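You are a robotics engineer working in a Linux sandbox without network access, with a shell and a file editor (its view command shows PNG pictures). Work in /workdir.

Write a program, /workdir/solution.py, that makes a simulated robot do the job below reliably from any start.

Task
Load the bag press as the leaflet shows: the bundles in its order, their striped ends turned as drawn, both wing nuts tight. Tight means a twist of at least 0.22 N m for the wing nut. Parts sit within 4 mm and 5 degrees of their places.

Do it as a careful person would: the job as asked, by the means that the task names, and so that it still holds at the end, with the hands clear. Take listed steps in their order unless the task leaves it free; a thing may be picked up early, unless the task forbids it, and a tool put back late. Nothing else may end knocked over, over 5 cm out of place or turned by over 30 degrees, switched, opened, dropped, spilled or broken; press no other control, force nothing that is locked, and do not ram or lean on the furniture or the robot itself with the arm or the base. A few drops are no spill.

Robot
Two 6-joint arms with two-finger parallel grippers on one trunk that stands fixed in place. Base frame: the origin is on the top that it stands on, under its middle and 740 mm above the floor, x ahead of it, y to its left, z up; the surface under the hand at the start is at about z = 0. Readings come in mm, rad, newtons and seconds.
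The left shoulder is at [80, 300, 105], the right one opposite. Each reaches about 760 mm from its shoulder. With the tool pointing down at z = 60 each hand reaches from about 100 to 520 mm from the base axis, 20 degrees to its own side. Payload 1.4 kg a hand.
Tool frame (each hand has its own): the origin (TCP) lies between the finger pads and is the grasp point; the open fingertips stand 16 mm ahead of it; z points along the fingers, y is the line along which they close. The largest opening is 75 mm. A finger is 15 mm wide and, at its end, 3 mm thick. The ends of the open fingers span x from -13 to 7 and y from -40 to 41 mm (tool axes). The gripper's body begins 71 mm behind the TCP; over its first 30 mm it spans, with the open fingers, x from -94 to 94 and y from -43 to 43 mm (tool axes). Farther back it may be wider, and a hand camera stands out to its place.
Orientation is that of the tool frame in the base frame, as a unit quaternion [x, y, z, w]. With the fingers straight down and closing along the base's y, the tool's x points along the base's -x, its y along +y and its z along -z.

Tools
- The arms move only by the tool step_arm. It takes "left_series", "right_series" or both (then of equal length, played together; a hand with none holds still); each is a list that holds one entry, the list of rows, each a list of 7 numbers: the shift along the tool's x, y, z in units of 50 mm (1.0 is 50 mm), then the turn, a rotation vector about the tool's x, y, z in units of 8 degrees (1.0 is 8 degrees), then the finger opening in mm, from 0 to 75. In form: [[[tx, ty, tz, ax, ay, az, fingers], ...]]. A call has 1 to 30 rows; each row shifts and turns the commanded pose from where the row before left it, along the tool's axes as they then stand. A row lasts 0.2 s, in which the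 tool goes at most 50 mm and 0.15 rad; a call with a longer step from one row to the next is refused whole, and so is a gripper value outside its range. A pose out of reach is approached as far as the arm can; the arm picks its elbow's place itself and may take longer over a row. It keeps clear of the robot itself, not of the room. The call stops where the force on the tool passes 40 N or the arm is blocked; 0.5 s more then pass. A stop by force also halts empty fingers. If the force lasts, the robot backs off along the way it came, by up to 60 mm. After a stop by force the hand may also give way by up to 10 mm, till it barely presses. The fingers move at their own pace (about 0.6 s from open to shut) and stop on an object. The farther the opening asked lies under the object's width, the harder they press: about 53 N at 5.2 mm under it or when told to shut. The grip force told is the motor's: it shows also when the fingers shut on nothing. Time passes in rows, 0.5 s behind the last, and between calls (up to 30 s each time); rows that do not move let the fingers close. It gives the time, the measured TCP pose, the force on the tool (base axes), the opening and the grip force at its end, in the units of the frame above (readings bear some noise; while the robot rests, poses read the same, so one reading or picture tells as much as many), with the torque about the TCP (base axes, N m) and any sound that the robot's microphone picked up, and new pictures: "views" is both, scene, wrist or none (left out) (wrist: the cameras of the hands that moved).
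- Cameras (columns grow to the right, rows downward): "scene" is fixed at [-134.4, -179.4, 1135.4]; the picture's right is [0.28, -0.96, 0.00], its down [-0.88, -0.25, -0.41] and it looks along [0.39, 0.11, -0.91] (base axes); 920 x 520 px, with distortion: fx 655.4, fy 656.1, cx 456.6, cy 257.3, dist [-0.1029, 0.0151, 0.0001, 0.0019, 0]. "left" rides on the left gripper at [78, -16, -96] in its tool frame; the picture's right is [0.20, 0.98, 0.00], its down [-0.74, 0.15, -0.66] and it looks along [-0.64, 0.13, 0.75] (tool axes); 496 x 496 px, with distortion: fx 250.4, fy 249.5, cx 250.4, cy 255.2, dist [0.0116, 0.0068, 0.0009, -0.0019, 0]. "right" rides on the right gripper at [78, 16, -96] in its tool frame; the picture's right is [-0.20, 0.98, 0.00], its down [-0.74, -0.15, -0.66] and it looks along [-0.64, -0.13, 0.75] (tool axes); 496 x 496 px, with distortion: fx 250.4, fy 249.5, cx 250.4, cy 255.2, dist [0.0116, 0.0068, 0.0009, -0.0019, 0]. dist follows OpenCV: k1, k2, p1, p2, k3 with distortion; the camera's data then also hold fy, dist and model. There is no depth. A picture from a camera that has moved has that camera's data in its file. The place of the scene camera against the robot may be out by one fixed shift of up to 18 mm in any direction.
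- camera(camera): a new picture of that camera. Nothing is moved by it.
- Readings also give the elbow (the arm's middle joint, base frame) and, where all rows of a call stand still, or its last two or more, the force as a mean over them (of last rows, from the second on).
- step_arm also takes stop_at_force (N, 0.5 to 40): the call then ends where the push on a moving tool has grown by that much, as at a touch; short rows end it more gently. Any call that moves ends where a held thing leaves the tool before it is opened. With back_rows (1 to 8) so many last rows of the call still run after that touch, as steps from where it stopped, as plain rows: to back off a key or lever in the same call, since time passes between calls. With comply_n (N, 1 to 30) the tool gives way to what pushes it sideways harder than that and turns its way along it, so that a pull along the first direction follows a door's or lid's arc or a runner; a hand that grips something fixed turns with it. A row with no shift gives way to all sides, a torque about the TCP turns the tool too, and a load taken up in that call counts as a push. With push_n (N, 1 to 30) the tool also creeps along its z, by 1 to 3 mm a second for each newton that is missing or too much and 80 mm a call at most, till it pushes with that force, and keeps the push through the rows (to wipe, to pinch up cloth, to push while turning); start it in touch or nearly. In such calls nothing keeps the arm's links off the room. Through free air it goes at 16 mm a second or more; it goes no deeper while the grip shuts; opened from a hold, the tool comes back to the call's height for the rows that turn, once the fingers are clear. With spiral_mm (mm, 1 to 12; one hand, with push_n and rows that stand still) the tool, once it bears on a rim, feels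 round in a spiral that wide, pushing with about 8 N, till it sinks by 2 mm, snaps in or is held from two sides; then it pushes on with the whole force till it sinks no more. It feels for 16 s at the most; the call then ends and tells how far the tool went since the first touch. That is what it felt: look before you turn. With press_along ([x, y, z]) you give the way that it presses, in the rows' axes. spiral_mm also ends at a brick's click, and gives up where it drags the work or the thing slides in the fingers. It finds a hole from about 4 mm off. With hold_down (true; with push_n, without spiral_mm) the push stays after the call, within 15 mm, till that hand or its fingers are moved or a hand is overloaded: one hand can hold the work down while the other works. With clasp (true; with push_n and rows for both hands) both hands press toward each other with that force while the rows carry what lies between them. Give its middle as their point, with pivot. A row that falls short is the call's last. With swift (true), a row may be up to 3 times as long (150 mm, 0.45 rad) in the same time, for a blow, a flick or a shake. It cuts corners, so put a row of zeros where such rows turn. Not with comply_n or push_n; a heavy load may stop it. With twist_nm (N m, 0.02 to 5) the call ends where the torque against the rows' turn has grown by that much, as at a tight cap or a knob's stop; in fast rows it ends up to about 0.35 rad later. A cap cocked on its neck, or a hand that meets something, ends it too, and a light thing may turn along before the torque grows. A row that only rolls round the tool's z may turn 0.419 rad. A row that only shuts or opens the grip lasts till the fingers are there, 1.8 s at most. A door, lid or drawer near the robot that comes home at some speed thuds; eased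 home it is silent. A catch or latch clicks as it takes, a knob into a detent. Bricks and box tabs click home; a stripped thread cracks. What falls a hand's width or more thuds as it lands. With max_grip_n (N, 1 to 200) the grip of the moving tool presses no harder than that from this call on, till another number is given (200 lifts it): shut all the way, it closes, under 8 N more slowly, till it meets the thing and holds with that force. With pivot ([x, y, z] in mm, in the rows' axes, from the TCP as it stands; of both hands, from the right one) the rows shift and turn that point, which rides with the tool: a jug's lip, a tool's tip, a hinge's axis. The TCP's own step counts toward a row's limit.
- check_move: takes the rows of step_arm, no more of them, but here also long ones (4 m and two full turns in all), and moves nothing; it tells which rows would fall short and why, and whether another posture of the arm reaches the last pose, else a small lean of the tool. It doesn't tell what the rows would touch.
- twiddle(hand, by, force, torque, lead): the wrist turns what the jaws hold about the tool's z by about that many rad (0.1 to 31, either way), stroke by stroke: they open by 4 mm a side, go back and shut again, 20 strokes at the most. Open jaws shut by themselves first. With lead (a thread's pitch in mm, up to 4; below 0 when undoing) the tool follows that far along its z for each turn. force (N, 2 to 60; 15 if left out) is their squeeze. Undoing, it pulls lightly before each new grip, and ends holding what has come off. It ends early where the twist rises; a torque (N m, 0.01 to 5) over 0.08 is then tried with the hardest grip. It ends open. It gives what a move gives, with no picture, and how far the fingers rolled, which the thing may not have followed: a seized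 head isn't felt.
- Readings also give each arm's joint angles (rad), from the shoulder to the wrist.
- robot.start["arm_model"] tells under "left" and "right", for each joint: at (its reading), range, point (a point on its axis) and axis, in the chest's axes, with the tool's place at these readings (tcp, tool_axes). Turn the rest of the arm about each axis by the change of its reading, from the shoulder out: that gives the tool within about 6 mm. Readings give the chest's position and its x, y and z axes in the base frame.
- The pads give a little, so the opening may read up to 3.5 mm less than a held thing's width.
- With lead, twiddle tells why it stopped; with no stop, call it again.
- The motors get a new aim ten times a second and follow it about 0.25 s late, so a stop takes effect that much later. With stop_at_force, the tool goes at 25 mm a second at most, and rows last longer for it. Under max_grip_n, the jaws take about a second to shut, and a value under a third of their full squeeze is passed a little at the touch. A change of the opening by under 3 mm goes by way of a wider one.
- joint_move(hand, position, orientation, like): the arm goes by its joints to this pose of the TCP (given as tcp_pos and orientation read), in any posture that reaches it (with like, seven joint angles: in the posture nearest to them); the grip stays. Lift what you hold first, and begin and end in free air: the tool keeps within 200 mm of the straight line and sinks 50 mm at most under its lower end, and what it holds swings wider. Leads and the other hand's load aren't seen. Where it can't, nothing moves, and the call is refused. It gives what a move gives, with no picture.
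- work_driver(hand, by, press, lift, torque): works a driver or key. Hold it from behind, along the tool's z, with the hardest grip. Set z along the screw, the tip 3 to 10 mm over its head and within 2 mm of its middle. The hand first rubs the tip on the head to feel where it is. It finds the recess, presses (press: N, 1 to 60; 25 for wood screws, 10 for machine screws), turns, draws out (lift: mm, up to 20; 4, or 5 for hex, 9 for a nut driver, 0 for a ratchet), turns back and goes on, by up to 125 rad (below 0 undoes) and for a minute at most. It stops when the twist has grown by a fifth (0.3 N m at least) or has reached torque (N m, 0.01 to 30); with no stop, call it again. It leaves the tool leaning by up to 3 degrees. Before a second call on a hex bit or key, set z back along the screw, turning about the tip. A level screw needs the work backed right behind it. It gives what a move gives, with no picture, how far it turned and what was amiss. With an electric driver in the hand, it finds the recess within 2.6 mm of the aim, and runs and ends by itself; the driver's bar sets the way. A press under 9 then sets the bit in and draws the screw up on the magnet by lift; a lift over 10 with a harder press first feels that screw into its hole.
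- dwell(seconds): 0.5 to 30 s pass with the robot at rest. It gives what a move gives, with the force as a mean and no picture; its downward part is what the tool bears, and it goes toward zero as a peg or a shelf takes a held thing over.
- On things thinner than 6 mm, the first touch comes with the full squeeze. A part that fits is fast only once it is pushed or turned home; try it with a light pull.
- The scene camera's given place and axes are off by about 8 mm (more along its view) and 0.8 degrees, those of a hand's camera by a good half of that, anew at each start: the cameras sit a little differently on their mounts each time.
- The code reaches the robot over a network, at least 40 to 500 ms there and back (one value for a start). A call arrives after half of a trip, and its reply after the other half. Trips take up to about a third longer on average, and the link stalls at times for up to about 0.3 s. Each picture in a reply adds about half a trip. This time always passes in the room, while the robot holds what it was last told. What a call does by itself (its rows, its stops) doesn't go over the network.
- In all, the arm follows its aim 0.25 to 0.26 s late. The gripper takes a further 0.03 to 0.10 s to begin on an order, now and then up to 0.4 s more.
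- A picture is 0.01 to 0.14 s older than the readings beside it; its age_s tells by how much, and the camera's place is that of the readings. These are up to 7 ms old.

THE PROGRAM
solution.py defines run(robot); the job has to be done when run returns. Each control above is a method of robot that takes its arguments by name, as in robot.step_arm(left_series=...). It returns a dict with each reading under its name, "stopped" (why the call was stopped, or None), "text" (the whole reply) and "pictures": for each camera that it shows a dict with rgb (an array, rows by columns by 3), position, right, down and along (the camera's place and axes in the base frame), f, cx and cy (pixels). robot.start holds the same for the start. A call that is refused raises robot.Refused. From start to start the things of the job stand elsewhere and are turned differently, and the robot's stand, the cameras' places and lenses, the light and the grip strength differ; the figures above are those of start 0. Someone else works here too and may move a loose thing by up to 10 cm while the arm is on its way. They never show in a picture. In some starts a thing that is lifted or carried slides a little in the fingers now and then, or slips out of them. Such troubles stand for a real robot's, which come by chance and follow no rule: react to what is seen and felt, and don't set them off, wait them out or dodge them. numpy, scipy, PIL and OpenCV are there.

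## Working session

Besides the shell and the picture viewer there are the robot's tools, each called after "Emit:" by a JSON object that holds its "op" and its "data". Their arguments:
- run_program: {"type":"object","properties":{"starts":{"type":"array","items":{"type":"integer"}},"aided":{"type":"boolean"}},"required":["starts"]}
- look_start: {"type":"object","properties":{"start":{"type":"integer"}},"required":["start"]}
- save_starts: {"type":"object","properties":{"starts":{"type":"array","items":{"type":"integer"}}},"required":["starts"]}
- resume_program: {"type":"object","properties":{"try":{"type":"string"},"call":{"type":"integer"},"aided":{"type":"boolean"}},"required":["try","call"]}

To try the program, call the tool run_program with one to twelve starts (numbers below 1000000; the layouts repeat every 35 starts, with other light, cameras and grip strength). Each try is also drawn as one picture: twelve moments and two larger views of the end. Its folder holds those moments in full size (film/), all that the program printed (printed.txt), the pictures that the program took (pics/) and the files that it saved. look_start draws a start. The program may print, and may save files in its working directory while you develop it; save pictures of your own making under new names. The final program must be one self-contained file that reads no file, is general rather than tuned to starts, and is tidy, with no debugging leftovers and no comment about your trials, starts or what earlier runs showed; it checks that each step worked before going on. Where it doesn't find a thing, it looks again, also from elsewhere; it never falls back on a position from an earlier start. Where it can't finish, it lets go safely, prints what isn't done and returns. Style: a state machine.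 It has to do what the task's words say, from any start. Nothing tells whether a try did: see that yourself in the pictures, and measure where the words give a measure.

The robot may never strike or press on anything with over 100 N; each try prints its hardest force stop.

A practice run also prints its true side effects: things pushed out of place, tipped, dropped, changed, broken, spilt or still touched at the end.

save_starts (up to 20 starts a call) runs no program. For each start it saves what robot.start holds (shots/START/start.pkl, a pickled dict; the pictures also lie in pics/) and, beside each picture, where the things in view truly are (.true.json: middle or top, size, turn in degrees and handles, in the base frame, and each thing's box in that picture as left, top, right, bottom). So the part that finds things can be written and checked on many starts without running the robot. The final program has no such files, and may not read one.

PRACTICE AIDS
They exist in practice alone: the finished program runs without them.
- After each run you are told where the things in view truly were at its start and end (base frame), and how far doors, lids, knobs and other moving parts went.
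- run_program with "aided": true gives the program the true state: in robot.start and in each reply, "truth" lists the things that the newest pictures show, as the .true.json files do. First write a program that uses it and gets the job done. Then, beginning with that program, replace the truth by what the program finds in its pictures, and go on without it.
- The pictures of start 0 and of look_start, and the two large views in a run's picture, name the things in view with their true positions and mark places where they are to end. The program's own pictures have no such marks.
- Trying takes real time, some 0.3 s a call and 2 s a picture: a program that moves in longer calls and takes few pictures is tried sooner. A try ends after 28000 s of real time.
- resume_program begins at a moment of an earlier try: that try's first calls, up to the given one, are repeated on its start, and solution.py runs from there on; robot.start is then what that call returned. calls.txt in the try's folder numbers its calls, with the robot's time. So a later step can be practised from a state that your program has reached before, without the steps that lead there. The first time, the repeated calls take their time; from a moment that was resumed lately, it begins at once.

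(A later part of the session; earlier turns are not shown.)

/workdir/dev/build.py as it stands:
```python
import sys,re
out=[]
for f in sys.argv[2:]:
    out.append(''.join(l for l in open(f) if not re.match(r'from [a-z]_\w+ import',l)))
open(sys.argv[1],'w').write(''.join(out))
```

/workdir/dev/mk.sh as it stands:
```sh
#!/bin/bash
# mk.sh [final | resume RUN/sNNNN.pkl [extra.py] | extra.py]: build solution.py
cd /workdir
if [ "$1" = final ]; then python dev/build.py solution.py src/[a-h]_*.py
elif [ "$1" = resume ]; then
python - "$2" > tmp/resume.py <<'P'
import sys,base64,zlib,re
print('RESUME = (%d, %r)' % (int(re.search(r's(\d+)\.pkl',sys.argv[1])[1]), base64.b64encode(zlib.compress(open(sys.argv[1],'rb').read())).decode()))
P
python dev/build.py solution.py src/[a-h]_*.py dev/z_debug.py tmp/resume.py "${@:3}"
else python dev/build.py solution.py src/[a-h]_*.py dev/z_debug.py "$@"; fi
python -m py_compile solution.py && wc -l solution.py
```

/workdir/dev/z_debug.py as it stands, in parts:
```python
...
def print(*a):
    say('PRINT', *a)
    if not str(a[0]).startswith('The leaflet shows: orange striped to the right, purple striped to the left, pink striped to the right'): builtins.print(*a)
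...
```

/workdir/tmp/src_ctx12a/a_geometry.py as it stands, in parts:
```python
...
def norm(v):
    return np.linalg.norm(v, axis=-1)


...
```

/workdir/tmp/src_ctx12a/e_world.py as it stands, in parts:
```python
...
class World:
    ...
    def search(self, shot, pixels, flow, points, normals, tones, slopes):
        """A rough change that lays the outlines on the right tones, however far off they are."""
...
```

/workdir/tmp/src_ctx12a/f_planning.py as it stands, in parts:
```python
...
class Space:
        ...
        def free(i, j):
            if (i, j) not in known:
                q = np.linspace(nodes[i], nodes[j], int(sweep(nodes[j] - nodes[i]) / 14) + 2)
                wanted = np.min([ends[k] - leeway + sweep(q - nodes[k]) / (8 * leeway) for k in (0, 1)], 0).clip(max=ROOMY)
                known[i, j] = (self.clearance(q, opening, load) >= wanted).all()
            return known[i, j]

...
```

Emit:
{"op": "run_program", "data": {"starts": [2030,2059,3013,3021,3024,3026,3029,3032,3034,3036,3037,3043]}}

```text
start 2030: the program ran to its end; ended at 1505 s after 941 calls; force stops 0; side effects: none; picture: runs/050_start2030/film.png
truly, at the start (base frame, mm): orange bundle middle [385.0, 299.0, 10.0], turned -3.0 degrees; press board middle [247.0, -235.0, 5.0], turned -179.0 degrees; purple bundle middle [289.0, 188.0, 10.0], turned 12.0 degrees; press board middle [413.0, -356.0, 5.0], turned 6.0 degrees; pink bundle middle [268.0, 394.0, 10.0], turned -168.0 degrees; top beam middle [298.0, -488.0, 9.0], turned -162.0 degrees; spacer sleeve middle [421.0, -54.0, 15.0], turned 66.0 degrees; spacer sleeve middle [412.0, 217.0, 15.0], turned -18.0 degrees; thick washer middle [97.0, -145.0, 4.0], turned -83.0 degrees; thick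 washer middle [175.0, 31.0, 4.0], turned 167.0 degrees; wing nut middle [211.0, 96.0, 13.0], turned -10.0 degrees; wing nut middle [243.0, -143.0, 13.0], turned 100.0 degrees; blotting paper ream middle [650.0, 440.0, 15.0], turned -88.0 degrees; leaflet middle [595.0, -1.0, 133.0], turned -99.0 degrees
truly, at the end (base frame, mm): orange bundle middle [330.0, -1.0, 40.0], turned -90.0 degrees; press board middle [331.0, 0.0, 54.0], turned -90.0 degrees; purple bundle middle [331.0, 0.0, 68.0], turned 90.0 degrees; press board middle [331.0, 0.0, 82.0], turned 90.0 degrees; pink bundle middle [330.0, -1.0, 97.0], turned -90.0 degrees; top beam middle [330.0, 1.0, 116.0], turned -90.0 degrees; spacer sleeve middle [330.0, -116.0, 139.0], turned 79.0 degrees; spacer sleeve middle [331.0, 115.0, 140.0], turned -18.0 degrees; thick washer middle [330.0, -116.0, 158.0], turned 28.0 degrees; thick washer middle [331.0, 115.0, 159.0], turned -114.0 degrees; wing nut middle [330.0, 115.0, 176.0], turned -3.0 degrees; wing nut middle [330.0, -115.0, 175.0], turned 52.0 degrees
The leaflet shows: orange striped to the right, purple striped to the left, pink striped to the right
Setback in take: stopped in row 5 (left hand): the held thing left the tool; the commanded pose is now the measured one
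The press is loaded and both nuts are tight.
t 1505.1 cpu 104

start 2059: the program ran to its end; ended at 1412 s after 885 calls; force stops 0; side effects: none; picture: runs/050_start2059/film.png
truly, at the start (base frame, mm): orange bundle middle [252.0, 398.0, 10.0], turned 9.0 degrees; press board middle [263.0, -122.0, 5.0], turned 5.0 degrees; purple bundle middle [363.0, 282.0, 10.0], turned -18.0 degrees; press board middle [330.0, -209.0, 5.0], turned 2.0 degrees; pink bundle middle [302.0, 565.0, 10.0], turned -173.0 degrees; top beam middle [426.0, -316.0, 9.0], turned 2.0 degrees; spacer sleeve middle [139.0, -48.0, 15.0], turned 60.0 degrees; spacer sleeve middle [381.0, 61.0, 15.0], turned -75.0 degrees; thick washer middle [167.0, 266.0, 4.0], turned -148.0 degrees; thick washer middle [193.0, 29.0, 4.0], turned -38.0 degrees; wing nut middle [455.0, 109.0, 13.0], turned -23.0 degrees; wing nut middle [459.0, -83.0, 13.0], turned 112.0 degrees; leaflet middle [607.0, 68.0, 133.0], turned -91.0 degrees; blotting paper ream middle [600.0, 540.0, 15.0], turned -88.0 degrees
truly, at the end (base frame, mm): orange bundle middle [280.0, 99.0, 40.0], turned -90.0 degrees; press board middle [279.0, 101.0, 54.0], turned -90.0 degrees; purple bundle middle [281.0, 100.0, 68.0], turned 89.0 degrees; press board middle [281.0, 99.0, 82.0], turned 90.0 degrees; pink bundle middle [281.0, 100.0, 97.0], turned -90.0 degrees; top beam middle [280.0, 100.0, 116.0], turned 90.0 degrees; spacer sleeve middle [280.0, -16.0, 140.0], turned 104.0 degrees; spacer sleeve middle [281.0, 215.0, 140.0], turned -3.0 degrees; thick washer middle [281.0, 215.0, 159.0], turned -81.0 degrees; thick washer middle [281.0, -15.0, 159.0], turned -66.0 degrees; wing nut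 middle [280.0, 215.0, 176.0], turned 27.0 degrees; wing nut middle [280.0, -15.0, 176.0], turned 64.0 degrees
The leaflet shows: orange striped to the right, purple striped to the left, pink striped to the right
The press is loaded and both nuts are tight.
t 1411.7 cpu 95

start 3013: the program ran to its end; ended at 1436 s after 915 calls; force stops 0; side effects: none; picture: runs/050_start3013/film.png
truly, at the start (base frame, mm): orange bundle middle [415.0, 293.0, 10.0], turned -27.0 degrees; press board middle [311.0, -174.0, 5.0], turned 1.0 degrees; purple bundle middle [223.0, 242.0, 10.0], turned -121.0 degrees; press board middle [407.0, -280.0, 5.0], turned -174.0 degrees; pink bundle middle [413.0, 481.0, 10.0], turned -132.0 degrees; top beam middle [493.0, -422.0, 9.0], turned -11.0 degrees; spacer sleeve middle [387.0, 79.0, 15.0], turned 32.0 degrees; spacer sleeve middle [245.0, 11.0, 15.0], turned -144.0 degrees; thick washer middle [138.0, 46.0, 4.0], turned -40.0 degrees; thick washer middle [208.0, -79.0, 4.0], turned -26.0 degrees; wing nut middle [424.0, 135.0, 13.0], turned 33.0 degrees; wing nut middle [446.0, 53.0, 13.0], turned 31.0 degrees; blotting paper ream middle [650.0, 490.0, 15.0], turned -88.0 degrees; leaflet middle [606.0, -9.0, 133.0], turned -91.0 degrees
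truly, at the end (base frame, mm): orange bundle middle [329.0, 50.0, 40.0], turned -90.0 degrees; press board middle [330.0, 51.0, 54.0], turned 90.0 degrees; purple bundle middle [331.0, 49.0, 68.0], turned 90.0 degrees; press board middle [330.0, 49.0, 82.0], turned -90.0 degrees; pink bundle middle [330.0, 50.0, 97.0], turned -90.0 degrees; top beam middle [331.0, 50.0, 116.0], turned 90.0 degrees; spacer sleeve middle [330.0, 165.0, 140.0], turned 144.0 degrees; spacer sleeve middle [330.0, -65.0, 140.0], turned 145.0 degrees; thick washer middle [331.0, 165.0, 159.0], turned 12.0 degrees; thick washer middle [331.0, -65.0, 159.0], turned -89.0 degrees; wing nut middle [330.0, 165.0, 176.0], turned 177.0 degrees; wing nut middle [330.0, -65.0, 176.0], turned -86.0 degrees
The leaflet shows: orange striped to the right, purple striped to the left, pink striped to the right
The press is loaded and both nuts are tight.
t 1435.8 cpu 94

start 3021: the program ran to its end; ended at 1768 s after 949 calls; force stops 0; side effects: none; picture: runs/050_start3021/film.png
truly, at the start (base frame, mm): orange bundle middle [385.0, 410.0, 10.0], turned -10.0 degrees; press board middle [336.0, -98.0, 5.0], turned 13.0 degrees; purple bundle middle [252.0, 309.0, 10.0], turned 171.0 degrees; press board middle [354.0, -233.0, 5.0], turned 5.0 degrees; pink bundle middle [162.0, 471.0, 10.0], turned 136.0 degrees; top beam middle [468.0, -341.0, 9.0], turned 171.0 degrees; spacer sleeve middle [437.0, 97.0, 15.0], turned 106.0 degrees; spacer sleeve middle [165.0, 217.0, 15.0], turned -43.0 degrees; thick washer middle [170.0, 19.0, 4.0], turned -69.0 degrees; thick washer middle [430.0, 23.0, 4.0], turned -157.0 degrees; wing nut middle [455.0, 163.0, 13.0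], turned 137.0 degrees; wing nut middle [236.0, 81.0, 13.0], turned -80.0 degrees; leaflet middle [655.0, 109.0, 133.0], turned -88.0 degrees; blotting paper ream middle [650.0, 540.0, 15.0], turned -88.0 degrees
truly, at the end (base frame, mm): orange bundle middle [330.0, 100.0, 40.0], turned -89.0 degrees; press board middle [330.0, 99.0, 82.0], turned -90.0 degrees; purple bundle middle [331.0, 100.0, 68.0], turned 90.0 degrees; press board middle [331.0, 99.0, 54.0], turned 90.0 degrees; pink bundle middle [331.0, 100.0, 97.0], turned -90.0 degrees; top beam middle [331.0, 101.0, 116.0], turned -90.0 degrees; spacer sleeve middle [330.0, 216.0, 140.0], turned -176.0 degrees; spacer sleeve middle [330.0, -15.0, 140.0], turned -76.0 degrees; thick washer middle [331.0, -15.0, 159.0], turned -12.0 degrees; thick washer middle [331.0, 216.0, 159.0], turned -91.0 degrees; wing nut middle [330.0, 215.0, 176.0], turned -148.0 degrees; wing nut middle [330.0, -15.0, 176.0], turned -176.0 degrees
The leaflet shows: orange striped to the right, purple striped to the left, pink striped to the right
Setback in bring: there is no free way
Setback in bring: stopped in row 10 (right hand): the held thing left the tool; the commanded pose is now the measured one
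The press is loaded and both nuts are tight.
t 1767.7 cpu 100

start 3024: the program ran to its end; ended at 1415 s after 851 calls; force stops 0; side effects: none; picture: runs/050_start3024/film.png
truly, at the start (base frame, mm): orange bundle middle [432.0, 284.0, 10.0], turned -9.0 degrees; press board middle [362.0, -216.0, 5.0], turned -4.0 degrees; purple bundle middle [91.0, 113.0, 10.0], turned 89.0 degrees; press board middle [264.0, -320.0, 5.0], turned 7.0 degrees; pink bundle middle [409.0, 414.0, 10.0], turned 1.0 degrees; top beam middle [315.0, -446.0, 9.0], turned 17.0 degrees; spacer sleeve middle [206.0, 12.0, 15.0], turned -116.0 degrees; spacer sleeve middle [421.0, -6.0, 15.0], turned -157.0 degrees; thick washer middle [444.0, 72.0, 4.0], turned -77.0 degrees; thick washer middle [79.0, -67.0, 4.0], turned 5.0 degrees; wing nut middle [422.0, 144.0, 13.0], turned -43.0 degrees; wing nut middle [453.0, -137.0, 13.0], turned 83.0 degrees; blotting paper ream middle [650.0, 440.0, 15.0], turned -88.0 degrees; leaflet middle [653.0, -41.0, 133.0], turned -90.0 degrees
truly, at the end (base frame, mm): orange bundle middle [331.0, 0.0, 40.0], turned -89.0 degrees; press board middle [329.0, -1.0, 54.0], turned 90.0 degrees; purple bundle middle [331.0, 1.0, 68.0], turned 90.0 degrees; press board middle [330.0, -1.0, 82.0], turned 90.0 degrees; pink bundle middle [330.0, 0.0, 97.0], turned -90.0 degrees; top beam middle [331.0, -1.0, 116.0], turned 90.0 degrees; spacer sleeve middle [330.0, -114.0, 140.0], turned -174.0 degrees; spacer sleeve middle [330.0, 116.0, 140.0], turned 159.0 degrees; thick washer middle [331.0, 115.0, 159.0], turned -22.0 degrees; thick washer middle [330.0, -114.0, 159.0], turned -70.0 degrees; wing nut middle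 [330.0, 115.0, 176.0], turned -63.0 degrees; wing nut middle [330.0, -115.0, 176.0], turned -15.0 degrees
The leaflet shows: orange striped to the right, purple striped to the left, pink striped to the right
The press is loaded and both nuts are tight.
t 1415.4 cpu 88

start 3026: the program ran to its end; ended at 1630 s after 931 calls; force stops 0; side effects: none; picture: runs/050_start3026/film.png
truly, at the start (base frame, mm): orange bundle middle [243.0, 312.0, 10.0], turned 14.0 degrees; press board middle [185.0, -190.0, 5.0], turned 179.0 degrees; purple bundle middle [451.0, 277.0, 10.0], turned -7.0 degrees; press board middle [480.0, -251.0, 5.0], turned 9.0 degrees; pink bundle middle [397.0, 476.0, 10.0], turned -178.0 degrees; top beam middle [230.0, -448.0, 9.0], turned 146.0 degrees; spacer sleeve middle [525.0, 125.0, 15.0], turned -156.0 degrees; thick washer middle [121.0, 83.0, 4.0], turned 138.0 degrees; thick washer middle [225.0, -103.0, 4.0], turned 65.0 degrees; wing nut middle [181.0, 228.0, 13.0], turned -175.0 degrees; wing nut middle [480.0, -76.0, 13.0], turned 96.0 degrees; blotting paper ream middle [650.0, 490.0, 15.0], turned -88.0 degrees; leaflet middle [664.0, 73.0, 133.0], turned -91.0 degrees
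truly, at the end (base frame, mm): orange bundle middle [330.0, 50.0, 40.0], turned -90.0 degrees; press board middle [329.0, 49.0, 54.0], turned -90.0 degrees; purple bundle middle [331.0, 50.0, 68.0], turned 90.0 degrees; press board middle [331.0, 49.0, 82.0], turned 90.0 degrees; pink bundle middle [330.0, 49.0, 97.0], turned -90.0 degrees; top beam middle [331.0, 50.0, 116.0], turned -90.0 degrees; spacer sleeve middle [330.0, -65.0, 140.0], turned -156.0 degrees; spacer sleeve middle [330.0, 165.0, 140.0], turned -31.0 degrees; thick washer middle [331.0, 165.0, 159.0], turned 167.0 degrees; thick washer middle [331.0, -65.0, 159.0], turned 17.0 degrees; wing nut middle [330.0, 165.0, 176.0], turned -171.0 degrees; wing nut middle [330.0, -65.0, 176.0], turned -5.0 degrees
The leaflet shows: orange striped to the right, purple striped to the left, pink striped to the right
The press is loaded and both nuts are tight.
t 1629.5 cpu 99

start 3029: the program ran to its end; ended at 1463 s after 899 calls; force stops 0; side effects: none; picture: runs/050_start3029/film.png
truly, at the start (base frame, mm): orange bundle middle [329.0, 294.0, 10.0], turned -2.0 degrees; press board middle [348.0, -206.0, 5.0], turned -168.0 degrees; purple bundle middle [171.0, 179.0, 10.0], turned 93.0 degrees; press board middle [262.0, -358.0, 5.0], turned 8.0 degrees; pink bundle middle [238.0, 464.0, 10.0], turned -179.0 degrees; top beam middle [311.0, -478.0, 9.0], turned -172.0 degrees; spacer sleeve middle [175.0, 41.0, 15.0], turned -142.0 degrees; spacer sleeve middle [104.0, 80.0, 15.0], turned -57.0 degrees; thick washer middle [345.0, 190.0, 4.0], turned 12.0 degrees; thick washer middle [101.0, -42.0, 4.0], turned -121.0 degrees; wing nut middle [390.0, 108.0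, 13.0], turned 99.0 degrees; wing nut middle [153.0, -212.0, 13.0], turned -42.0 degrees; blotting paper ream middle [600.0, 440.0, 15.0], turned -88.0 degrees; leaflet middle [609.0, -27.0, 133.0], turned -91.0 degrees
truly, at the end (base frame, mm): orange bundle middle [281.0, 0.0, 40.0], turned -90.0 degrees; press board middle [280.0, -1.0, 54.0], turned -90.0 degrees; purple bundle middle [280.0, 0.0, 68.0], turned 90.0 degrees; press board middle [280.0, -1.0, 82.0], turned 90.0 degrees; pink bundle middle [280.0, 1.0, 97.0], turned -90.0 degrees; top beam middle [281.0, 0.0, 116.0], turned -90.0 degrees; spacer sleeve middle [281.0, 115.0, 140.0], turned -88.0 degrees; spacer sleeve middle [280.0, -116.0, 140.0], turned -128.0 degrees; thick washer middle [281.0, 115.0, 159.0], turned -112.0 degrees; thick washer middle [280.0, -114.0, 159.0], turned -158.0 degrees; wing nut middle [280.0, 115.0, 176.0], turned 180.0 degrees; wing nut middle [280.0, -115.0, 176.0], turned -5.0 degrees
The leaflet shows: orange striped to the right, purple striped to the left, pink striped to the right
The press is loaded and both nuts are tight.
t 1462.8 cpu 93

start 3032: the program ran to its end; ended at 1571 s after 935 calls; force stops 0; side effects: none; picture: runs/050_start3032/film.png
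truly, at the start (base frame, mm): orange bundle middle [387.0, 314.0, 10.0], turned -2.0 degrees; press board middle [358.0, -225.0, 5.0], turned 1.0 degrees; purple bundle middle [273.0, 234.0, 10.0], turned 1.0 degrees; press board middle [303.0, -315.0, 5.0], turned -7.0 degrees; pink bundle middle [421.0, 456.0, 10.0], turned -74.0 degrees; top beam middle [470.0, -485.0, 9.0], turned 12.0 degrees; spacer sleeve middle [511.0, 106.0, 15.0], turned 6.0 degrees; spacer sleeve middle [435.0, 71.0, 15.0], turned 44.0 degrees; thick washer middle [135.0, 115.0, 4.0], turned -14.0 degrees; thick washer middle [503.0, -115.0, 4.0], turned -107.0 degrees; wing nut middle [500.0, -43.0, 13.0], turned -109.0 degrees; wing nut middle [83.0, -116.0, 13.0], turned 112.0 degrees; blotting paper ream middle [650.0, 440.0, 15.0], turned -88.0 degrees; leaflet middle [652.0, 30.0, 133.0], turned -89.0 degrees
truly, at the end (base frame, mm): orange bundle middle [330.0, 0.0, 40.0], turned -90.0 degrees; press board middle [329.0, 0.0, 54.0], turned 90.0 degrees; purple bundle middle [331.0, 1.0, 68.0], turned 90.0 degrees; press board middle [330.0, 0.0, 82.0], turned 90.0 degrees; pink bundle middle [329.0, 0.0, 97.0], turned -91.0 degrees; top beam middle [330.0, 0.0, 116.0], turned 90.0 degrees; spacer sleeve middle [330.0, -116.0, 139.0], turned -1.0 degrees; spacer sleeve middle [331.0, 115.0, 140.0], turned 92.0 degrees; thick washer middle [331.0, 115.0, 159.0], turned 78.0 degrees; thick washer middle [331.0, -115.0, 158.0], turned -176.0 degrees; wing nut middle [330.0, -115.0, 175.0], turned 139.0 degrees; wing nut middle [330.0, 115.0, 176.0], turned 80.0 degrees
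The leaflet shows: orange striped to the right, purple striped to the left, pink striped to the right
Setback in bring: stopped in row 1 (right hand): the held thing left the tool; the commanded pose is now the measured one
The press is loaded and both nuts are tight.
t 1570.7 cpu 100

start 3034: the program ran to its end; ended at 1588 s after 896 calls; force stops 0; side effects: none; picture: runs/050_start3034/film.png
truly, at the start (base frame, mm): orange bundle middle [415.0, 234.0, 10.0], turned 87.0 degrees; press board middle [314.0, -273.0, 5.0], turned 3.0 degrees; purple bundle middle [79.0, 134.0, 10.0], turned 16.0 degrees; press board middle [298.0, -357.0, 5.0], turned 0.0 degrees; pink bundle middle [259.0, 343.0, 10.0], turned -133.0 degrees; top beam middle [263.0, -440.0, 9.0], turned -176.0 degrees; spacer sleeve middle [201.0, 102.0, 15.0], turned -81.0 degrees; spacer sleeve middle [264.0, 157.0, 15.0], turned -27.0 degrees; thick washer middle [360.0, 99.0, 4.0], turned 101.0 degrees; thick washer middle [131.0, -217.0, 4.0], turned -109.0 degrees; wing nut middle [385.0, -11.0, 13.0], turned -97.0 degrees; wing nut middle [97.0, -102.0, 13.0], turned 111.0 degrees; blotting paper ream middle [600.0, 390.0, 15.0], turned -88.0 degrees; leaflet middle [612.0, -75.0, 133.0], turned -91.0 degrees
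truly, at the end (base frame, mm): orange bundle middle [281.0, -52.0, 40.0], turned -90.0 degrees; press board middle [280.0, -50.0, 54.0], turned 90.0 degrees; purple bundle middle [280.0, -50.0, 68.0], turned 90.0 degrees; press board middle [281.0, -51.0, 82.0], turned 90.0 degrees; pink bundle middle [281.0, -49.0, 97.0], turned -90.0 degrees; top beam middle [280.0, -51.0, 116.0], turned -90.0 degrees; spacer sleeve middle [281.0, 65.0, 140.0], turned -143.0 degrees; spacer sleeve middle [281.0, -164.0, 139.0], turned -8.0 degrees; thick washer middle [281.0, 65.0, 159.0], turned 51.0 degrees; thick washer middle [281.0, -165.0, 158.0], turned 175.0 degrees; wing nut middle [280.0, 65.0, 176.0], turned -20.0 degrees; wing nut middle [280.0, -165.0, 175.0], turned -70.0 degrees
The leaflet shows: orange striped to the right, purple striped to the left, pink striped to the right
Setback in bring: stopped in row 10 (left hand): the held thing left the tool; the commanded pose is now the measured one
The press is loaded and both nuts are tight.
t 1587.9 cpu 91

start 3036: the program ran to its end; ended at 1520 s after 967 calls; force stops 0; side effects: none; picture: runs/050_start3036/film.png
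truly, at the start (base frame, mm): orange bundle middle [194.0, 438.0, 10.0], turned 45.0 degrees; press board middle [333.0, -219.0, 5.0], turned 0.0 degrees; purple bundle middle [230.0, 144.0, 10.0], turned -97.0 degrees; press board middle [405.0, -305.0, 5.0], turned 1.0 degrees; pink bundle middle [450.0, 416.0, 10.0], turned 127.0 degrees; top beam middle [317.0, -452.0, 9.0], turned 151.0 degrees; spacer sleeve middle [147.0, -96.0, 15.0], turned 178.0 degrees; spacer sleeve middle [197.0, -93.0, 15.0], turned -31.0 degrees; thick washer middle [460.0, 157.0, 4.0], turned -75.0 degrees; thick washer middle [424.0, -58.0, 4.0], turned -20.0 degrees; wing nut middle [112.0, 165.0, 13.0], turned -15.0 degrees; wing nut middle [461.0, 19.0, 13.0], turned -40.0 degrees; blotting paper ream middle [650.0, 440.0, 15.0], turned -88.0 degrees; leaflet middle [662.0, -20.0, 133.0], turned -89.0 degrees
truly, at the end (base frame, mm): orange bundle middle [329.0, -1.0, 40.0], turned -90.0 degrees; press board middle [331.0, 1.0, 54.0], turned 90.0 degrees; purple bundle middle [330.0, -1.0, 68.0], turned 90.0 degrees; press board middle [330.0, -1.0, 82.0], turned 90.0 degrees; pink bundle middle [331.0, -1.0, 97.0], turned -90.0 degrees; top beam middle [331.0, 0.0, 116.0], turned -90.0 degrees; spacer sleeve middle [330.0, -115.0, 140.0], turned -173.0 degrees; spacer sleeve middle [331.0, 115.0, 140.0], turned 38.0 degrees; thick washer middle [331.0, 115.0, 159.0], turned -30.0 degrees; thick washer middle [330.0, -115.0, 158.0], turned -52.0 degrees; wing nut middle [330.0, -115.0, 175.0], turned 173.0 degrees; wing nut middle [330.0, 115.0, 176.0], turned 0.0 degrees
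The leaflet shows: orange striped to the right, purple striped to the left, pink striped to the right
The press is loaded and both nuts are tight.
t 1520.4 cpu 94

start 3037: the program ran to its end; ended at 1711 s after 887 calls; force stops 0; side effects: none; picture: runs/050_start3037/film.png
truly, at the start (base frame, mm): orange bundle middle [208.0, 231.0, 10.0], turned -3.0 degrees; press board middle [377.0, -303.0, 5.0], turned 7.0 degrees; purple bundle middle [199.0, 124.0, 10.0], turned 170.0 degrees; press board middle [336.0, -459.0, 5.0], turned 12.0 degrees; pink bundle middle [404.0, 352.0, 10.0], turned -11.0 degrees; top beam middle [299.0, -576.0, 9.0], turned 174.0 degrees; spacer sleeve middle [231.0, -70.0, 15.0], turned -114.0 degrees; spacer sleeve middle [219.0, 14.0, 15.0], turned -158.0 degrees; thick washer middle [470.0, 87.0, 4.0], turned -84.0 degrees; thick washer middle [155.0, -42.0, 4.0], turned -21.0 degrees; wing nut middle [485.0, -178.0, 13.0], turned 114.0 degrees; wing nut middle [432.0, -96.0, 13.0], turned -154.0 degrees; blotting paper ream middle [650.0, 340.0, 15.0], turned -88.0 degrees; leaflet middle [659.0, -86.0, 133.0], turned -91.0 degrees
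truly, at the end (base frame, mm): orange bundle middle [331.0, -101.0, 40.0], turned -89.0 degrees; press board middle [330.0, -100.0, 54.0], turned 90.0 degrees; purple bundle middle [331.0, -99.0, 68.0], turned 90.0 degrees; press board middle [331.0, -101.0, 82.0], turned 90.0 degrees; pink bundle middle [332.0, -99.0, 97.0], turned -90.0 degrees; top beam middle [331.0, -101.0, 116.0], turned -90.0 degrees; spacer sleeve middle [330.0, -215.0, 140.0], turned 177.0 degrees; spacer sleeve middle [331.0, 15.0, 140.0], turned -105.0 degrees; thick washer middle [331.0, 15.0, 159.0], turned -85.0 degrees; thick washer middle [331.0, -215.0, 158.0], turned -59.0 degrees; wing nut middle [330.0, -215.0, 176.0], turned -46.0 degrees; wing nut middle [330.0, 15.0, 176.0], turned -174.0 degrees
The leaflet shows: orange striped to the right, purple striped to the left, pink striped to the right
Setback in take: stopped in row 5 (right hand): the held thing left the tool; the commanded pose is now the measured one
The press is loaded and both nuts are tight.
t 1710.7 cpu 93

start 3043: the program ran to its end; ended at 1512 s after 1028 calls; force stops 0; side effects: none; picture: runs/050_start3043/film.png
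truly, at the start (base frame, mm): orange bundle middle [393.0, 118.0, 10.0], turned -174.0 degrees; press board middle [326.0, -434.0, 5.0], turned 180.0 degrees; purple bundle middle [256.0, 289.0, 10.0], turned -152.0 degrees; press board middle [324.0, -531.0, 5.0], turned 8.0 degrees; pink bundle middle [117.0, -134.0, 10.0], turned -121.0 degrees; top beam middle [295.0, -634.0, 9.0], turned 1.0 degrees; spacer sleeve middle [471.0, -305.0, 15.0], turned 103.0 degrees; spacer sleeve middle [244.0, -357.0, 15.0], turned -105.0 degrees; thick washer middle [495.0, -35.0, 4.0], turned -32.0 degrees; thick washer middle [241.0, -124.0, 4.0], turned -102.0 degrees; wing nut middle [411.0, -108.0, 13.0], turned 87.0 degrees; wing nut middle [414.0, -279.0, 13.0], turned -97.0 degrees; leaflet middle [623.0, -292.0, 133.0], turned -85.0 degrees; blotting paper ream middle [650.0, 240.0, 15.0], turned -88.0 degrees
truly, at the end (base frame, mm): orange bundle middle [329.0, -200.0, 40.0], turned -90.0 degrees; press board middle [329.0, -201.0, 54.0], turned -90.0 degrees; purple bundle middle [331.0, -199.0, 68.0], turned 90.0 degrees; press board middle [330.0, -201.0, 82.0], turned 90.0 degrees; pink bundle middle [330.0, -200.0, 97.0], turned -91.0 degrees; top beam middle [331.0, -200.0, 116.0], turned 90.0 degrees; spacer sleeve middle [331.0, -85.0, 140.0], turned 67.0 degrees; spacer sleeve middle [330.0, -315.0, 140.0], turned -134.0 degrees; thick washer middle [331.0, -315.0, 158.0], turned -31.0 degrees; thick washer middle [331.0, -84.0, 159.0], turned -93.0 degrees; wing nut middle [330.0, -85.0, 176.0], turned 150.0 degrees; wing nut middle [330.0, -315.0, 176.0], turned 105.0 degrees
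The leaflet shows: orange striped to the right, purple striped to the left, pink striped to the right
Setback in take: stopped in row 5 (right hand): the held thing left the tool; the commanded pose is now the measured one
The press is loaded and both nuts are tight.
t 1511.8 cpu 106
```

```bash
cd /workdir && cat > dev/x36.py <<'EOF'
import glob,re,sys,numpy as np,collections
for r in sorted(glob.glob(f'/workdir/runs/{sys.argv[1]}_*')):
    L=open(r+'/out.txt').read().split('\n'); st=None; free=[]; fin=[]; last=None; F=0; cnt=collections.Counter()
    for l in L:
        m=re.match(r'([A-Z_]+) \d+ t',l)
        if m:
            if st=='TIGHTEN': fin.append((peak,m[1][:3]))
            st=m[1]; peak=0; cnt[st]+=1; first=True
        m=re.search(r'F \[(.*?)\] Mz (\S+)',l)
        if m:
            mz=float(m[2]); F=max(F,np.linalg.norm(np.array(m[1].split(),float)))
            if st=='STROKE' and first and 'stopped' not in l: free.append(mz)
            first=False; peak=max(peak,mz)
    print(r[-4:],'free Mz med %.2f max %.2f'%(np.median(free),max(free)),'tight',[a for a,b in fin if b=='NEX'],'Fmax %.0f'%F,{k[:4]:cnt[k] for k in('PLAN','SEARCH','RECOVER','DRAG','THREAD')})
EOF
python dev/x36.py 050; grep -n "^[A-Z_]* [0-9]\|find\|PRINT\|carry" runs/050_start3021/out.txt | grep -B8 -A22 -m1 "no free way" | cut -c1-170
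```

```text
2030 free Mz med 0.09 max 0.14 tight [0.7, 0.71, 0.77] Fmax 10 {'PLAN': 15, 'SEAR': 1, 'RECO': 1, 'DRAG': 0, 'THRE': 9}
2059 free Mz med 0.08 max 0.14 tight [0.73, 0.95, 1.05] Fmax 12 {'PLAN': 15, 'SEAR': 0, 'RECO': 0, 'DRAG': 0, 'THRE': 9}
3013 free Mz med 0.08 max 0.13 tight [0.89, 0.86, 0.78] Fmax 12 {'PLAN': 15, 'SEAR': 0, 'RECO': 0, 'DRAG': 0, 'THRE': 9}
3021 free Mz med 0.08 max 0.15 tight [0.72, 0.77, 0.73] Fmax 20 {'PLAN': 14, 'SEAR': 2, 'RECO': 2, 'DRAG': 0, 'THRE': 9}
3024 free Mz med 0.08 max 0.14 tight [0.86, 0.69, 0.83] Fmax 11 {'PLAN': 15, 'SEAR': 0, 'RECO': 0, 'DRAG': 0, 'THRE': 9}
3026 free Mz med 0.07 max 0.19 tight [0.79, 0.99, 0.69] Fmax 11 {'PLAN': 14, 'SEAR': 0, 'RECO': 0, 'DRAG': 0, 'THRE': 9}
3029 free Mz med 0.08 max 0.16 tight [0.73, 0.94, 0.82] Fmax 11 {'PLAN': 16, 'SEAR': 0, 'RECO': 0, 'DRAG': 0, 'THRE': 9}
3032 free Mz med 0.09 max 0.16 tight [0.71, 0.78, 0.78] Fmax 13 {'PLAN': 16, 'SEAR': 2, 'RECO': 1, 'DRAG': 0, 'THRE': 9}
3034 free Mz med 0.08 max 0.20 tight [0.83, 0.85, 0.83] Fmax 11 {'PLAN': 14, 'SEAR': 1, 'RECO': 1, 'DRAG': 0, 'THRE': 9}
3036 free Mz med 0.07 max 0.12 tight [0.72, 0.83, 0.77] Fmax 14 {'PLAN': 13, 'SEAR': 0, 'RECO': 0, 'DRAG': 0, 'THRE': 9}
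3037 free Mz med 0.09 max 0.16 tight [0.71, 0.67, 0.83] Fmax 9 {'PLAN': 13, 'SEAR': 1, 'RECO': 1, 'DRAG': 0, 'THRE': 9}
3043 free Mz med 0.08 max 0.14 tight [0.65, 0.69, 0.69] Fmax 21 {'PLAN': 17, 'SEAR': 1, 'RECO': 1, 'DRAG': 0, 'THRE': 9}
107:NEXT_STEP 96 t 208.3 cpu 17 orange bundle [336.8 105.4  29.7] rel [-0.4  0.6 29.7 -0.   0.2  0.7]
108:EXAMINE 96 t 208.3 cpu 17 
109:PLAN 96 t 208.3 cpu 17 
110:APPROACH 96 t 208.3 cpu 22 board [344.1 -92.9   0. ] rel [197.9   5.8  -0.   -0.    0.  102.7]
111:   carry left False [  40.4    0.   -19.1   31.1    0.  -176.4] [355. 525.   0.] roll 0
116:DESCEND 101 t 221.1 cpu 22 board [344.1 -92.8   0. ] rel [197.8   5.8  -0.   -0.    0.  102.7]
125:TAKE 109 t 232.2 cpu 22 board [344.3 -92.8   0. ] rel [197.9   6.   -0.   -0.    0.  102.7]
130:BRING 113 t 236.7 cpu 23 board [342.  -97.6  51.1] rel [202.7   3.7  51.    0.4   0.6 102.3]
131:PRINT Setback in bring: there is no free way
132:RECOVER 113 t 236.7 cpu 27 board [342.  -97.6  51.1] rel [202.7   3.7  51.    0.4   0.6 102.3]
134:BRING 115 t 245.8 cpu 27 board [342.1 -98.2  54.7] rel [203.3   3.8  54.7   0.3   0.4 102.3]
139:LOWER 119 t 259.0 cpu 30 board [352.5 526.4  52.5] rel [-421.2   20.6   52.5   -2.1    3.7   68.5]
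142:RELEASE 121 t 265.7 cpu 30 board [355.5 524.4   0.8] rel [-419.2   23.6    0.8   -0.2    0.2   69.1]
147:SEARCH 125 t 269.2 cpu 30 
150:   find board 1 [355.6 523.2]
151:EXAMINE 127 t 274.9 cpu 31 board [355.6 523.2  -0. ] rel [-417.6   23.8   -0.    -0.    -0.  -110.3]
152:PLAN 127 t 274.9 cpu 31 board [355.6 523.2  -0. ] rel [-417.6   23.8   -0.    -0.    -0.  -110.3]
153:APPROACH 127 t 274.9 cpu 31 board [ 364.1 -227.7   -0. ] rel [333.4  24.4  -0.1  -0.   -0.  -84.4]
154:   carry right True [  52.4    0.   -18.8  -61.2   -0.  -168.3] [336.2 105.4  50. ] roll 4
159:DESCEND 132 t 281.5 cpu 31 board [ 364.2 -227.7   -0. ] rel [333.4  24.5  -0.1  -0.   -0.  -84.5]
166:TAKE 138 t 289.7 cpu 31 board [ 364.  -227.9   -0. ] rel [333.5  24.4  -0.1  -0.   -0.  -84.5]
171:BRING 142 t 294.1 cpu 32 board [ 364.5 -228.1   53.8] rel [333.8  24.8  53.8  -0.2  -0.3 -84.6]
173:PRINT Setback in bring: stopped in row 10 (right hand): the held thing left the tool; the commanded pose is now the measured one
174:RECOVER 143 t 299.1 cpu 32 board [392.5  -2.5 220.2] rel [108.4  55.2 220.2   6.9   4.  -27.8]
177:SEARCH 146 t 304.3 cpu 33 
180:   find board 1 [ 410.7 -114.5]
181:EXAMINE 148 t 309.6 cpu 33 board [ 410.7 -114.5    0. ] rel [220.6  72.2  -0.1  -0.   -0.  -50.4]
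182:PLAN 148 t 309.6 cpu 33 board [ 410.7 -114.5    0. ] rel [220.6  72.2  -0.1  -0.   -0.  -50.4]
183:APPROACH 148 t 309.6 cpu 33 board [ 410.7 -114.5    0. ] rel [220.6  72.2  -0.1  -0.   -0.  -50.4]
184:   carry right True [  52.4    0.   -18.8  -61.2   -0.  -168.3] [336.2 105.4  50. ] roll 4
188:DESCEND 152 t 315.3 cpu 34 board [ 410.9 -114.7   -0. ] rel [220.8  72.5  -0.1  -0.    0.  -50.5]
```

View /workdir/runs/050_start3021/film.png

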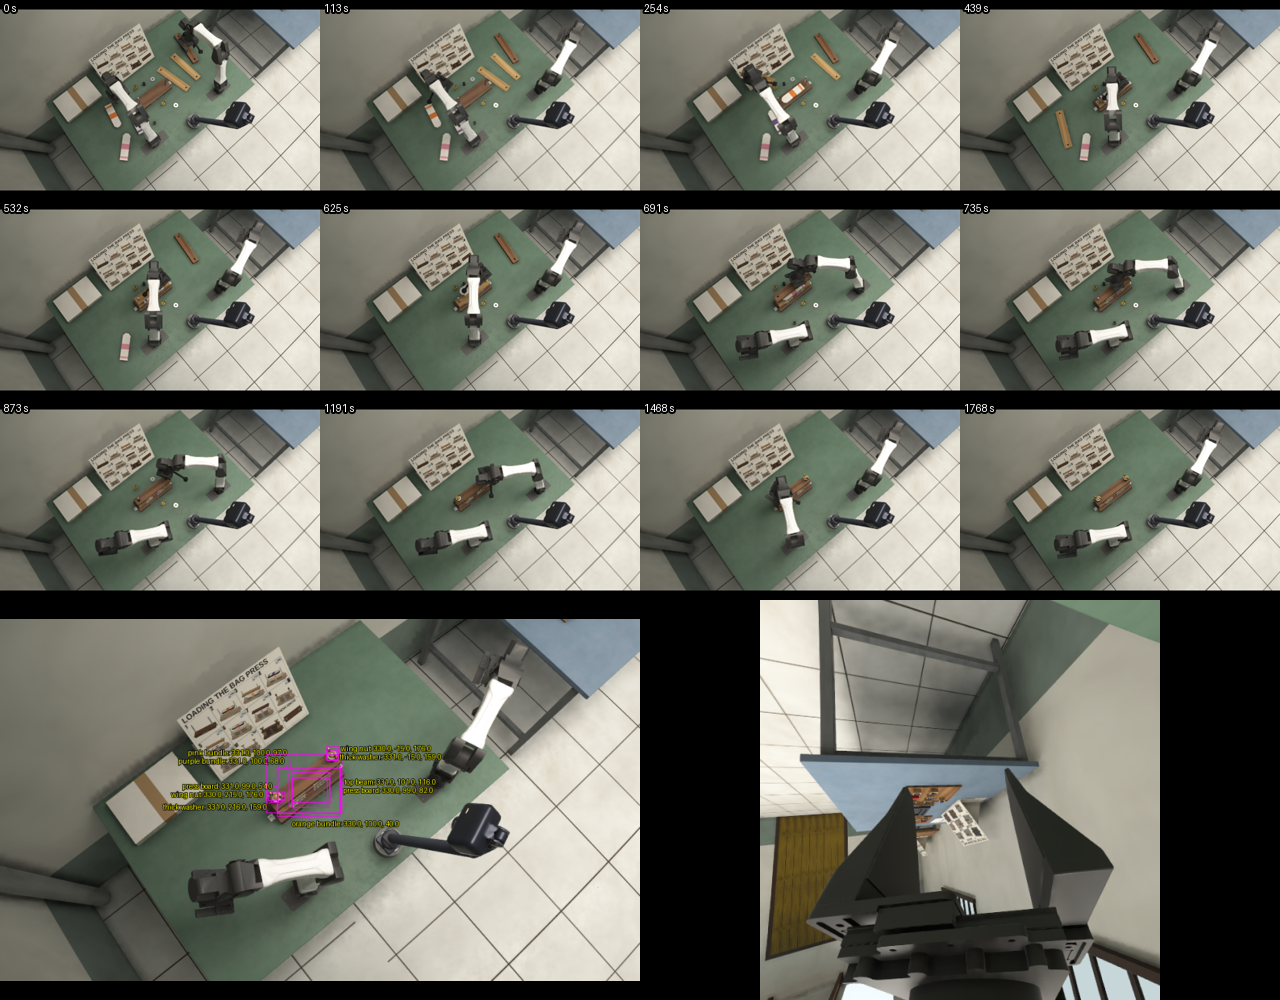

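```bash
cd /workdir && bash dev/mk.sh final && sed -n 1,232p solution.py; grep -n "#" solution.py | grep -v -- "-----" | cut -c1-140; awk 'length>140{n++} END{print n, "lines over 140"}' solution.py; grep -n -i "open(\|pickle\|dbg\|debug\|truth\|start[0-9]\|trial" solution.py
```

```text
2039 solution.py
import collections
import contextlib
import copy
import functools
import itertools

import cv2
import numpy as np
from scipy.sparse.csgraph import dijkstra
from scipy.spatial import ConvexHull
from scipy.spatial.transform import Rotation

# ------------------------------------------------------------------------------------------
# Geometry.  Lengths are in mm, angles in rad; a pose is a 4 x 4 matrix, or a stack of them.
# ------------------------------------------------------------------------------------------

DEG = np.pi / 180
UP = np.array([0., 0., 1.])


def shift(x=0., y=0., z=0.):
    x, y, z = np.broadcast_arrays(x, y, z)
    T = np.tile(np.eye(4), x.shape + (1, 1))
    T[..., :3, 3] = np.stack([x, y, z], -1)
    return T


def spin(axis, angle):
    """The turn about the x (0), y (1) or z (2) axis."""
    i, j = (axis + 1) % 3, (axis + 2) % 3
    T = np.tile(np.eye(4), np.shape(angle) + (1, 1))
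    T[..., i, i] = T[..., j, j] = np.cos(angle)
    T[..., j, i] = np.sin(angle)
    T[..., i, j] = -np.sin(angle)
    return T


def flat(x, y, yaw, z=0.):
    return shift(x, y, z) @ spin(2, yaw)


def pose(R, p):
    T = np.eye(4)
    T[:3, :3], T[:3, 3] = R, p
    return T


def twist(v):
    """The pose of a shift v[:3] and a rotation vector v[3:]."""
    return pose(cv2.Rodrigues(np.array(v[3:], float))[0], v[:3])


def untwist(T):
    return np.r_[T[:3, 3], Rotation.from_matrix(T[:3, :3]).as_rotvec()]


def inv(T):
    out = np.zeros_like(T)
    out[..., :3, :3] = np.swapaxes(T[..., :3, :3], -1, -2)
    out[..., :3, 3:] = -out[..., :3, :3] @ T[..., :3, 3:]
    out[..., 3, 3] = 1
    return out


def apply(T, points):
    return np.asarray(points, float) @ np.swapaxes(T[..., :3, :3], -1, -2) + (T[:3, 3] if T.ndim == 2 else T[..., None, :3, 3])


def norm(v):
    return np.linalg.norm(v, axis=-1)


def unit(v):
    return v / (norm(v)[..., None] + 1e-12)


def wrap(angle, period=2 * np.pi):
    return (angle + period / 2) % period - period / 2


def yaw_of(T):
    return np.arctan2(T[1, 0], T[0, 0])


def lean_of(T):
    return np.arccos(np.clip(T[2, 2], -1, 1))


def gap(A, B):
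    """The distance and the angle between two poses."""
    v = untwist(inv(A) @ B)
    return norm(v[:3]), norm(v[3:])


def between(A, B, step, turn=0.1):
    """Poses along the straight way from A to B, without A."""
    v = untwist(inv(A) @ B)
    n = int(max(norm(v[:3]) / step, norm(v[3:]) / turn)) + 1
    return np.array([A @ twist(v * k / n) for k in range(1, n + 1)])


def grid(*axes):
    return np.array(list(itertools.product(*axes)), float)


DOWN = spin(1, np.pi)


def aim(point, yaw, tilt=0., roll=0.):
    """The tool at point, facing yaw (away from its camera), its fingers tilted forward from straight down."""
    point = np.asarray(point, float)
    return flat(point[..., 0], point[..., 1], yaw, point[..., 2]) @ spin(1, -tilt) @ spin(0, roll) @ DOWN


# ------------------------------------------------------------------------------------------
# The arms' kinematics, and a model of how the true hand and its camera differ from the readings.
# Joints: base yaw, shoulder, elbow, wrist pitch, wrist side, roll.
# ------------------------------------------------------------------------------------------

SIDES = ('left', 'right')
FOOT = {'left': flat(60., 300., 0.), 'right': flat(60., -300., 0.)}
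CAMERA = {'left': twist([78.2, -16.3, -96.4, -0.5991, -0.4886, 1.3024]),
          'right': twist([78.3, 16.0, -95.6, -0.5146, -0.6307, 1.6906])}
SHOULDER, UPPER_ARM, FOREARM, WRIST, HAND, CRANK, ELBOW_BEND = (20., 105.), 264., 252.2, 74., 166.3, 44., 0.24
JOINT_LOW = np.array([-2.58, -1.535, 0.45, -1.535, -1.535, -2.059])
JOINT_HIGH = np.array([2.58, 2.059, 3.054, 1.535, 1.535, 2.059])


def links(q):
    """The frames of shoulder, elbow, wrist, wrist side joint and tool, from the arm's foot."""
    q = np.moveaxis(q, -1, 0)
    shoulder = spin(2, q[0]) @ shift(SHOULDER[0], 0, SHOULDER[1]) @ spin(1, q[1])
    elbow = shoulder @ shift(z=UPPER_ARM) @ spin(1, q[2] - ELBOW_BEND)
    wrist = elbow @ shift(z=FOREARM) @ spin(1, q[3] + ELBOW_BEND)
    side = wrist @ shift(z=WRIST) @ spin(0, q[4])
    return shoulder, elbow, wrist, side, side @ spin(2, q[5]) @ shift(CRANK, 0, HAND)


def joints_for(T):
    """The joints that put the tool at T, from the arm's foot; NaN where T is out of reach."""
    W = (T @ [-CRANK, 0, -HAND, 1])[..., :3]
    yaw = np.arctan2(W[..., 1], W[..., 0])
    L = spin(2, -yaw) @ T
    pitch = np.arctan2(L[..., 0, 2], L[..., 2, 2]) % (2 * np.pi)
    side = -np.arcsin(np.clip(L[..., 1, 2], -1, 1))
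    M = spin(0, -side) @ spin(1, -pitch) @ L
    r = norm(W[..., :2]) - SHOULDER[0] - WRIST * np.sin(pitch)
    h = W[..., 2] - SHOULDER[1] - WRIST * np.cos(pitch)
    c = (r * r + h * h - UPPER_ARM ** 2 - FOREARM ** 2) / (2 * UPPER_ARM * FOREARM)
    elbow = np.arccos(np.where(abs(c) <= 1, c, np.nan))
    shoulder = np.arctan2(r, h) - np.arctan2(FOREARM * np.sin(elbow), UPPER_ARM + FOREARM * np.cos(elbow))
    elbow = elbow + ELBOW_BEND
    return np.stack([yaw, shoulder, elbow, pitch - shoulder - elbow, side, np.arctan2(M[..., 1, 0], M[..., 0, 0])], -1)


def slack(q):
    """How far the joints are from their nearest limit; negative beyond it or out of reach."""
    return np.nan_to_num(np.minimum(q - JOINT_LOW, JOINT_HIGH - q).min(-1), nan=-1.)


def sweep(change):
    """About how far a change of the joints moves the hand and what it holds."""
    return norm(change * [450, 450, 400, 280, 220, 150])


def weight_on_joints(q):
    """The arm's own weight as a torque on each joint, scaled to about one."""
    upper, fore, hand = q[..., 1], q[..., 1] + q[..., 2] - ELBOW_BEND, q[..., 1:4].sum(-1)
    wrist = np.sin(hand) * np.cos(q[..., 4])
    elbow = 2.3 * np.sin(fore) + 0.9 * wrist
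    return np.stack([0 * hand, (3 * np.sin(upper) + elbow) / 5, elbow / 3, wrist, -np.cos(hand) * np.sin(q[..., 4]), 0 * hand], -1)


class ArmModel:
    """Errors of one arm: its foot's place, its joints' zeros, their sag under weight, its camera's mount,
    and a small rest that holds only near the present posture."""
    SPREAD = np.r_[0, 2, 4, 0.01, 0.02, 0, [0.05] * 6, 0, [0.015] * 4, 0, [0.8] * 3, [0.006] * 3, [0.4] * 3, [0.0015] * 3]

    def __init__(self, side, errors):
        self.side, self.errors = side, errors
        self.foot = FOOT[side] @ twist(errors[:6])
        self.mount = twist(errors[18:24]) @ CAMERA[side]
        self.rest = twist(errors[24:])

    def bend(self, q):
        return self.errors[6:12] + self.errors[12:18] * weight_on_joints(q)

    def frames(self, q):
        *frames, tool = (self.foot @ T for T in links(q + self.bend(q)))
        return frames + [tool @ self.rest]

    def tool(self, q):
        return self.frames(q)[-1]

    def camera(self, q):
        return self.tool(q) @ self.mount

    def joints(self, T):
        q = true = joints_for(inv(self.foot) @ T @ inv(self.rest))
        for _ in range(2):
            q = true - self.bend(q)
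        return q

    def upward(self, q, height):
        """Postures that lift the tool from q by height: straight up while the arm can, then by leaning back at the shoulder."""
        tool, heights = self.tool(q), np.linspace(0, height, int(height / 8) + 2)
        postures = np.vstack([q, self.joints(shift(z=heights[1:]) @ tool)])
        last = np.argmin(np.r_[slack(postures[1:]) > 0.04, False])
        reach = norm(tool[:2, 3] - self.foot[:2, 3]) - SHOULDER[0]
        postures[last:] = postures[last] - np.outer(heights[last:] - heights[last], [0, 1 / max(reach, 150), 0, 0, 0, 0])
        return postures[1:]


def read_joints(reply, side):
    j, sign = reply[side + '_joint angles'], -1 if side == 'left' else 1
    q = np.array([sign * j[0], j[1], j[3], j[4], sign * (j[5] - np.pi / 2), sign * j[6]])
    fine = joints_for(inv(FOOT[side]) @ pose(links(q)[-1][:3, :3], reply[side + '_tcp_pos']))
    return fine if abs(fine - q).max() < 0.01 else q


# ------------------------------------------------------------------------------------------
# Shapes, for finding things in pictures and for keeping clear of them.
# A part's frame lies in the middle of its underside, with x along its length.
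# ------------------------------------------------------------------------------------------


class Solid:
    """A convex body: its face planes, and points along its edges with the two faces that meet there."""

    def __init__(self, corners, step=10., tones=0):
        hull = ConvexHull(corners)
        self.tones, self.corners, self.area = tones, hull.points[hull.vertices], hull.area
14:# Geometry.  Lengths are in mm, angles in rad; a pose is a 4 x 4 matrix, or a stack of them.
116:# The arms' kinematics, and a model of how the true hand and its camera differ from the readings.
117:# Joints: base yaw, shoulder, elbow, wrist pitch, wrist side, roll.
222:# Shapes, for finding things in pictures and for keeping clear of them.
223:# A part's frame lies in the middle of its underside, with x along its length.
453:# Pictures.  Each pixel gets one of TONES by its log(red / green), log(blue / green) and brightness.
535:# The world: one estimate of the arms' errors, the scene camera's place and the things' poses,
536:# improved by each picture as in a Kalman filter.
913:# Planning: which hand takes a part how, and along which way.
1249:# Moving an arm.
1374:# The job, as a state machine: each state is a method that returns the next state.
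1443:    # What several states need.
1528:    # Getting to know the table and the leaflet.
1653:    # Bringing a part to its seat.
1883:    # The nuts.
1980:    # Trouble and the end.
6 lines over 140
```

```bash
cd /workdir && cat > dev/unused.py <<'EOF'
import ast,collections,re
src=open('/workdir/solution.py').read(); t=ast.parse(src)
loads=collections.Counter(); 
for n in ast.walk(t):
    if isinstance(n,ast.Name) and isinstance(n.ctx,ast.Load): loads[n.id]+=1
    if isinstance(n,ast.Attribute) and isinstance(n.ctx,ast.Load): loads[n.attr]+=1
defs=set()
for n in ast.walk(t):
    if isinstance(n,(ast.FunctionDef,ast.ClassDef)): defs.add(n.name)
    if isinstance(n,ast.Attribute) and isinstance(n.ctx,ast.Store): defs.add(n.attr)
    if isinstance(n,ast.Name) and isinstance(n.ctx,ast.Store): defs.add(n.id)
    if isinstance(n,(ast.Import,ast.ImportFrom)): defs|={a.asname or a.name for a in n.names}
print('never read:',sorted(d for d in defs if not loads[d]))
for f in ast.walk(t):
    if isinstance(f,ast.FunctionDef):
        l={n.id for n in ast.walk(f) if isinstance(n,ast.Name) and isinstance(n.ctx,ast.Load)}
        s={n.id for n in ast.walk(f) if isinstance(n,ast.Name) and isinstance(n.ctx,ast.Store)}|{a.arg for a in f.args.args}
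        if s-l-{'_','self'}: print(f.name,s-l-{'_','self'})
EOF
python dev/unused.py
```

```text
never read: ['_', '__init__', '__str__']
low_down {'sights'}
slanting {'tools'}
```

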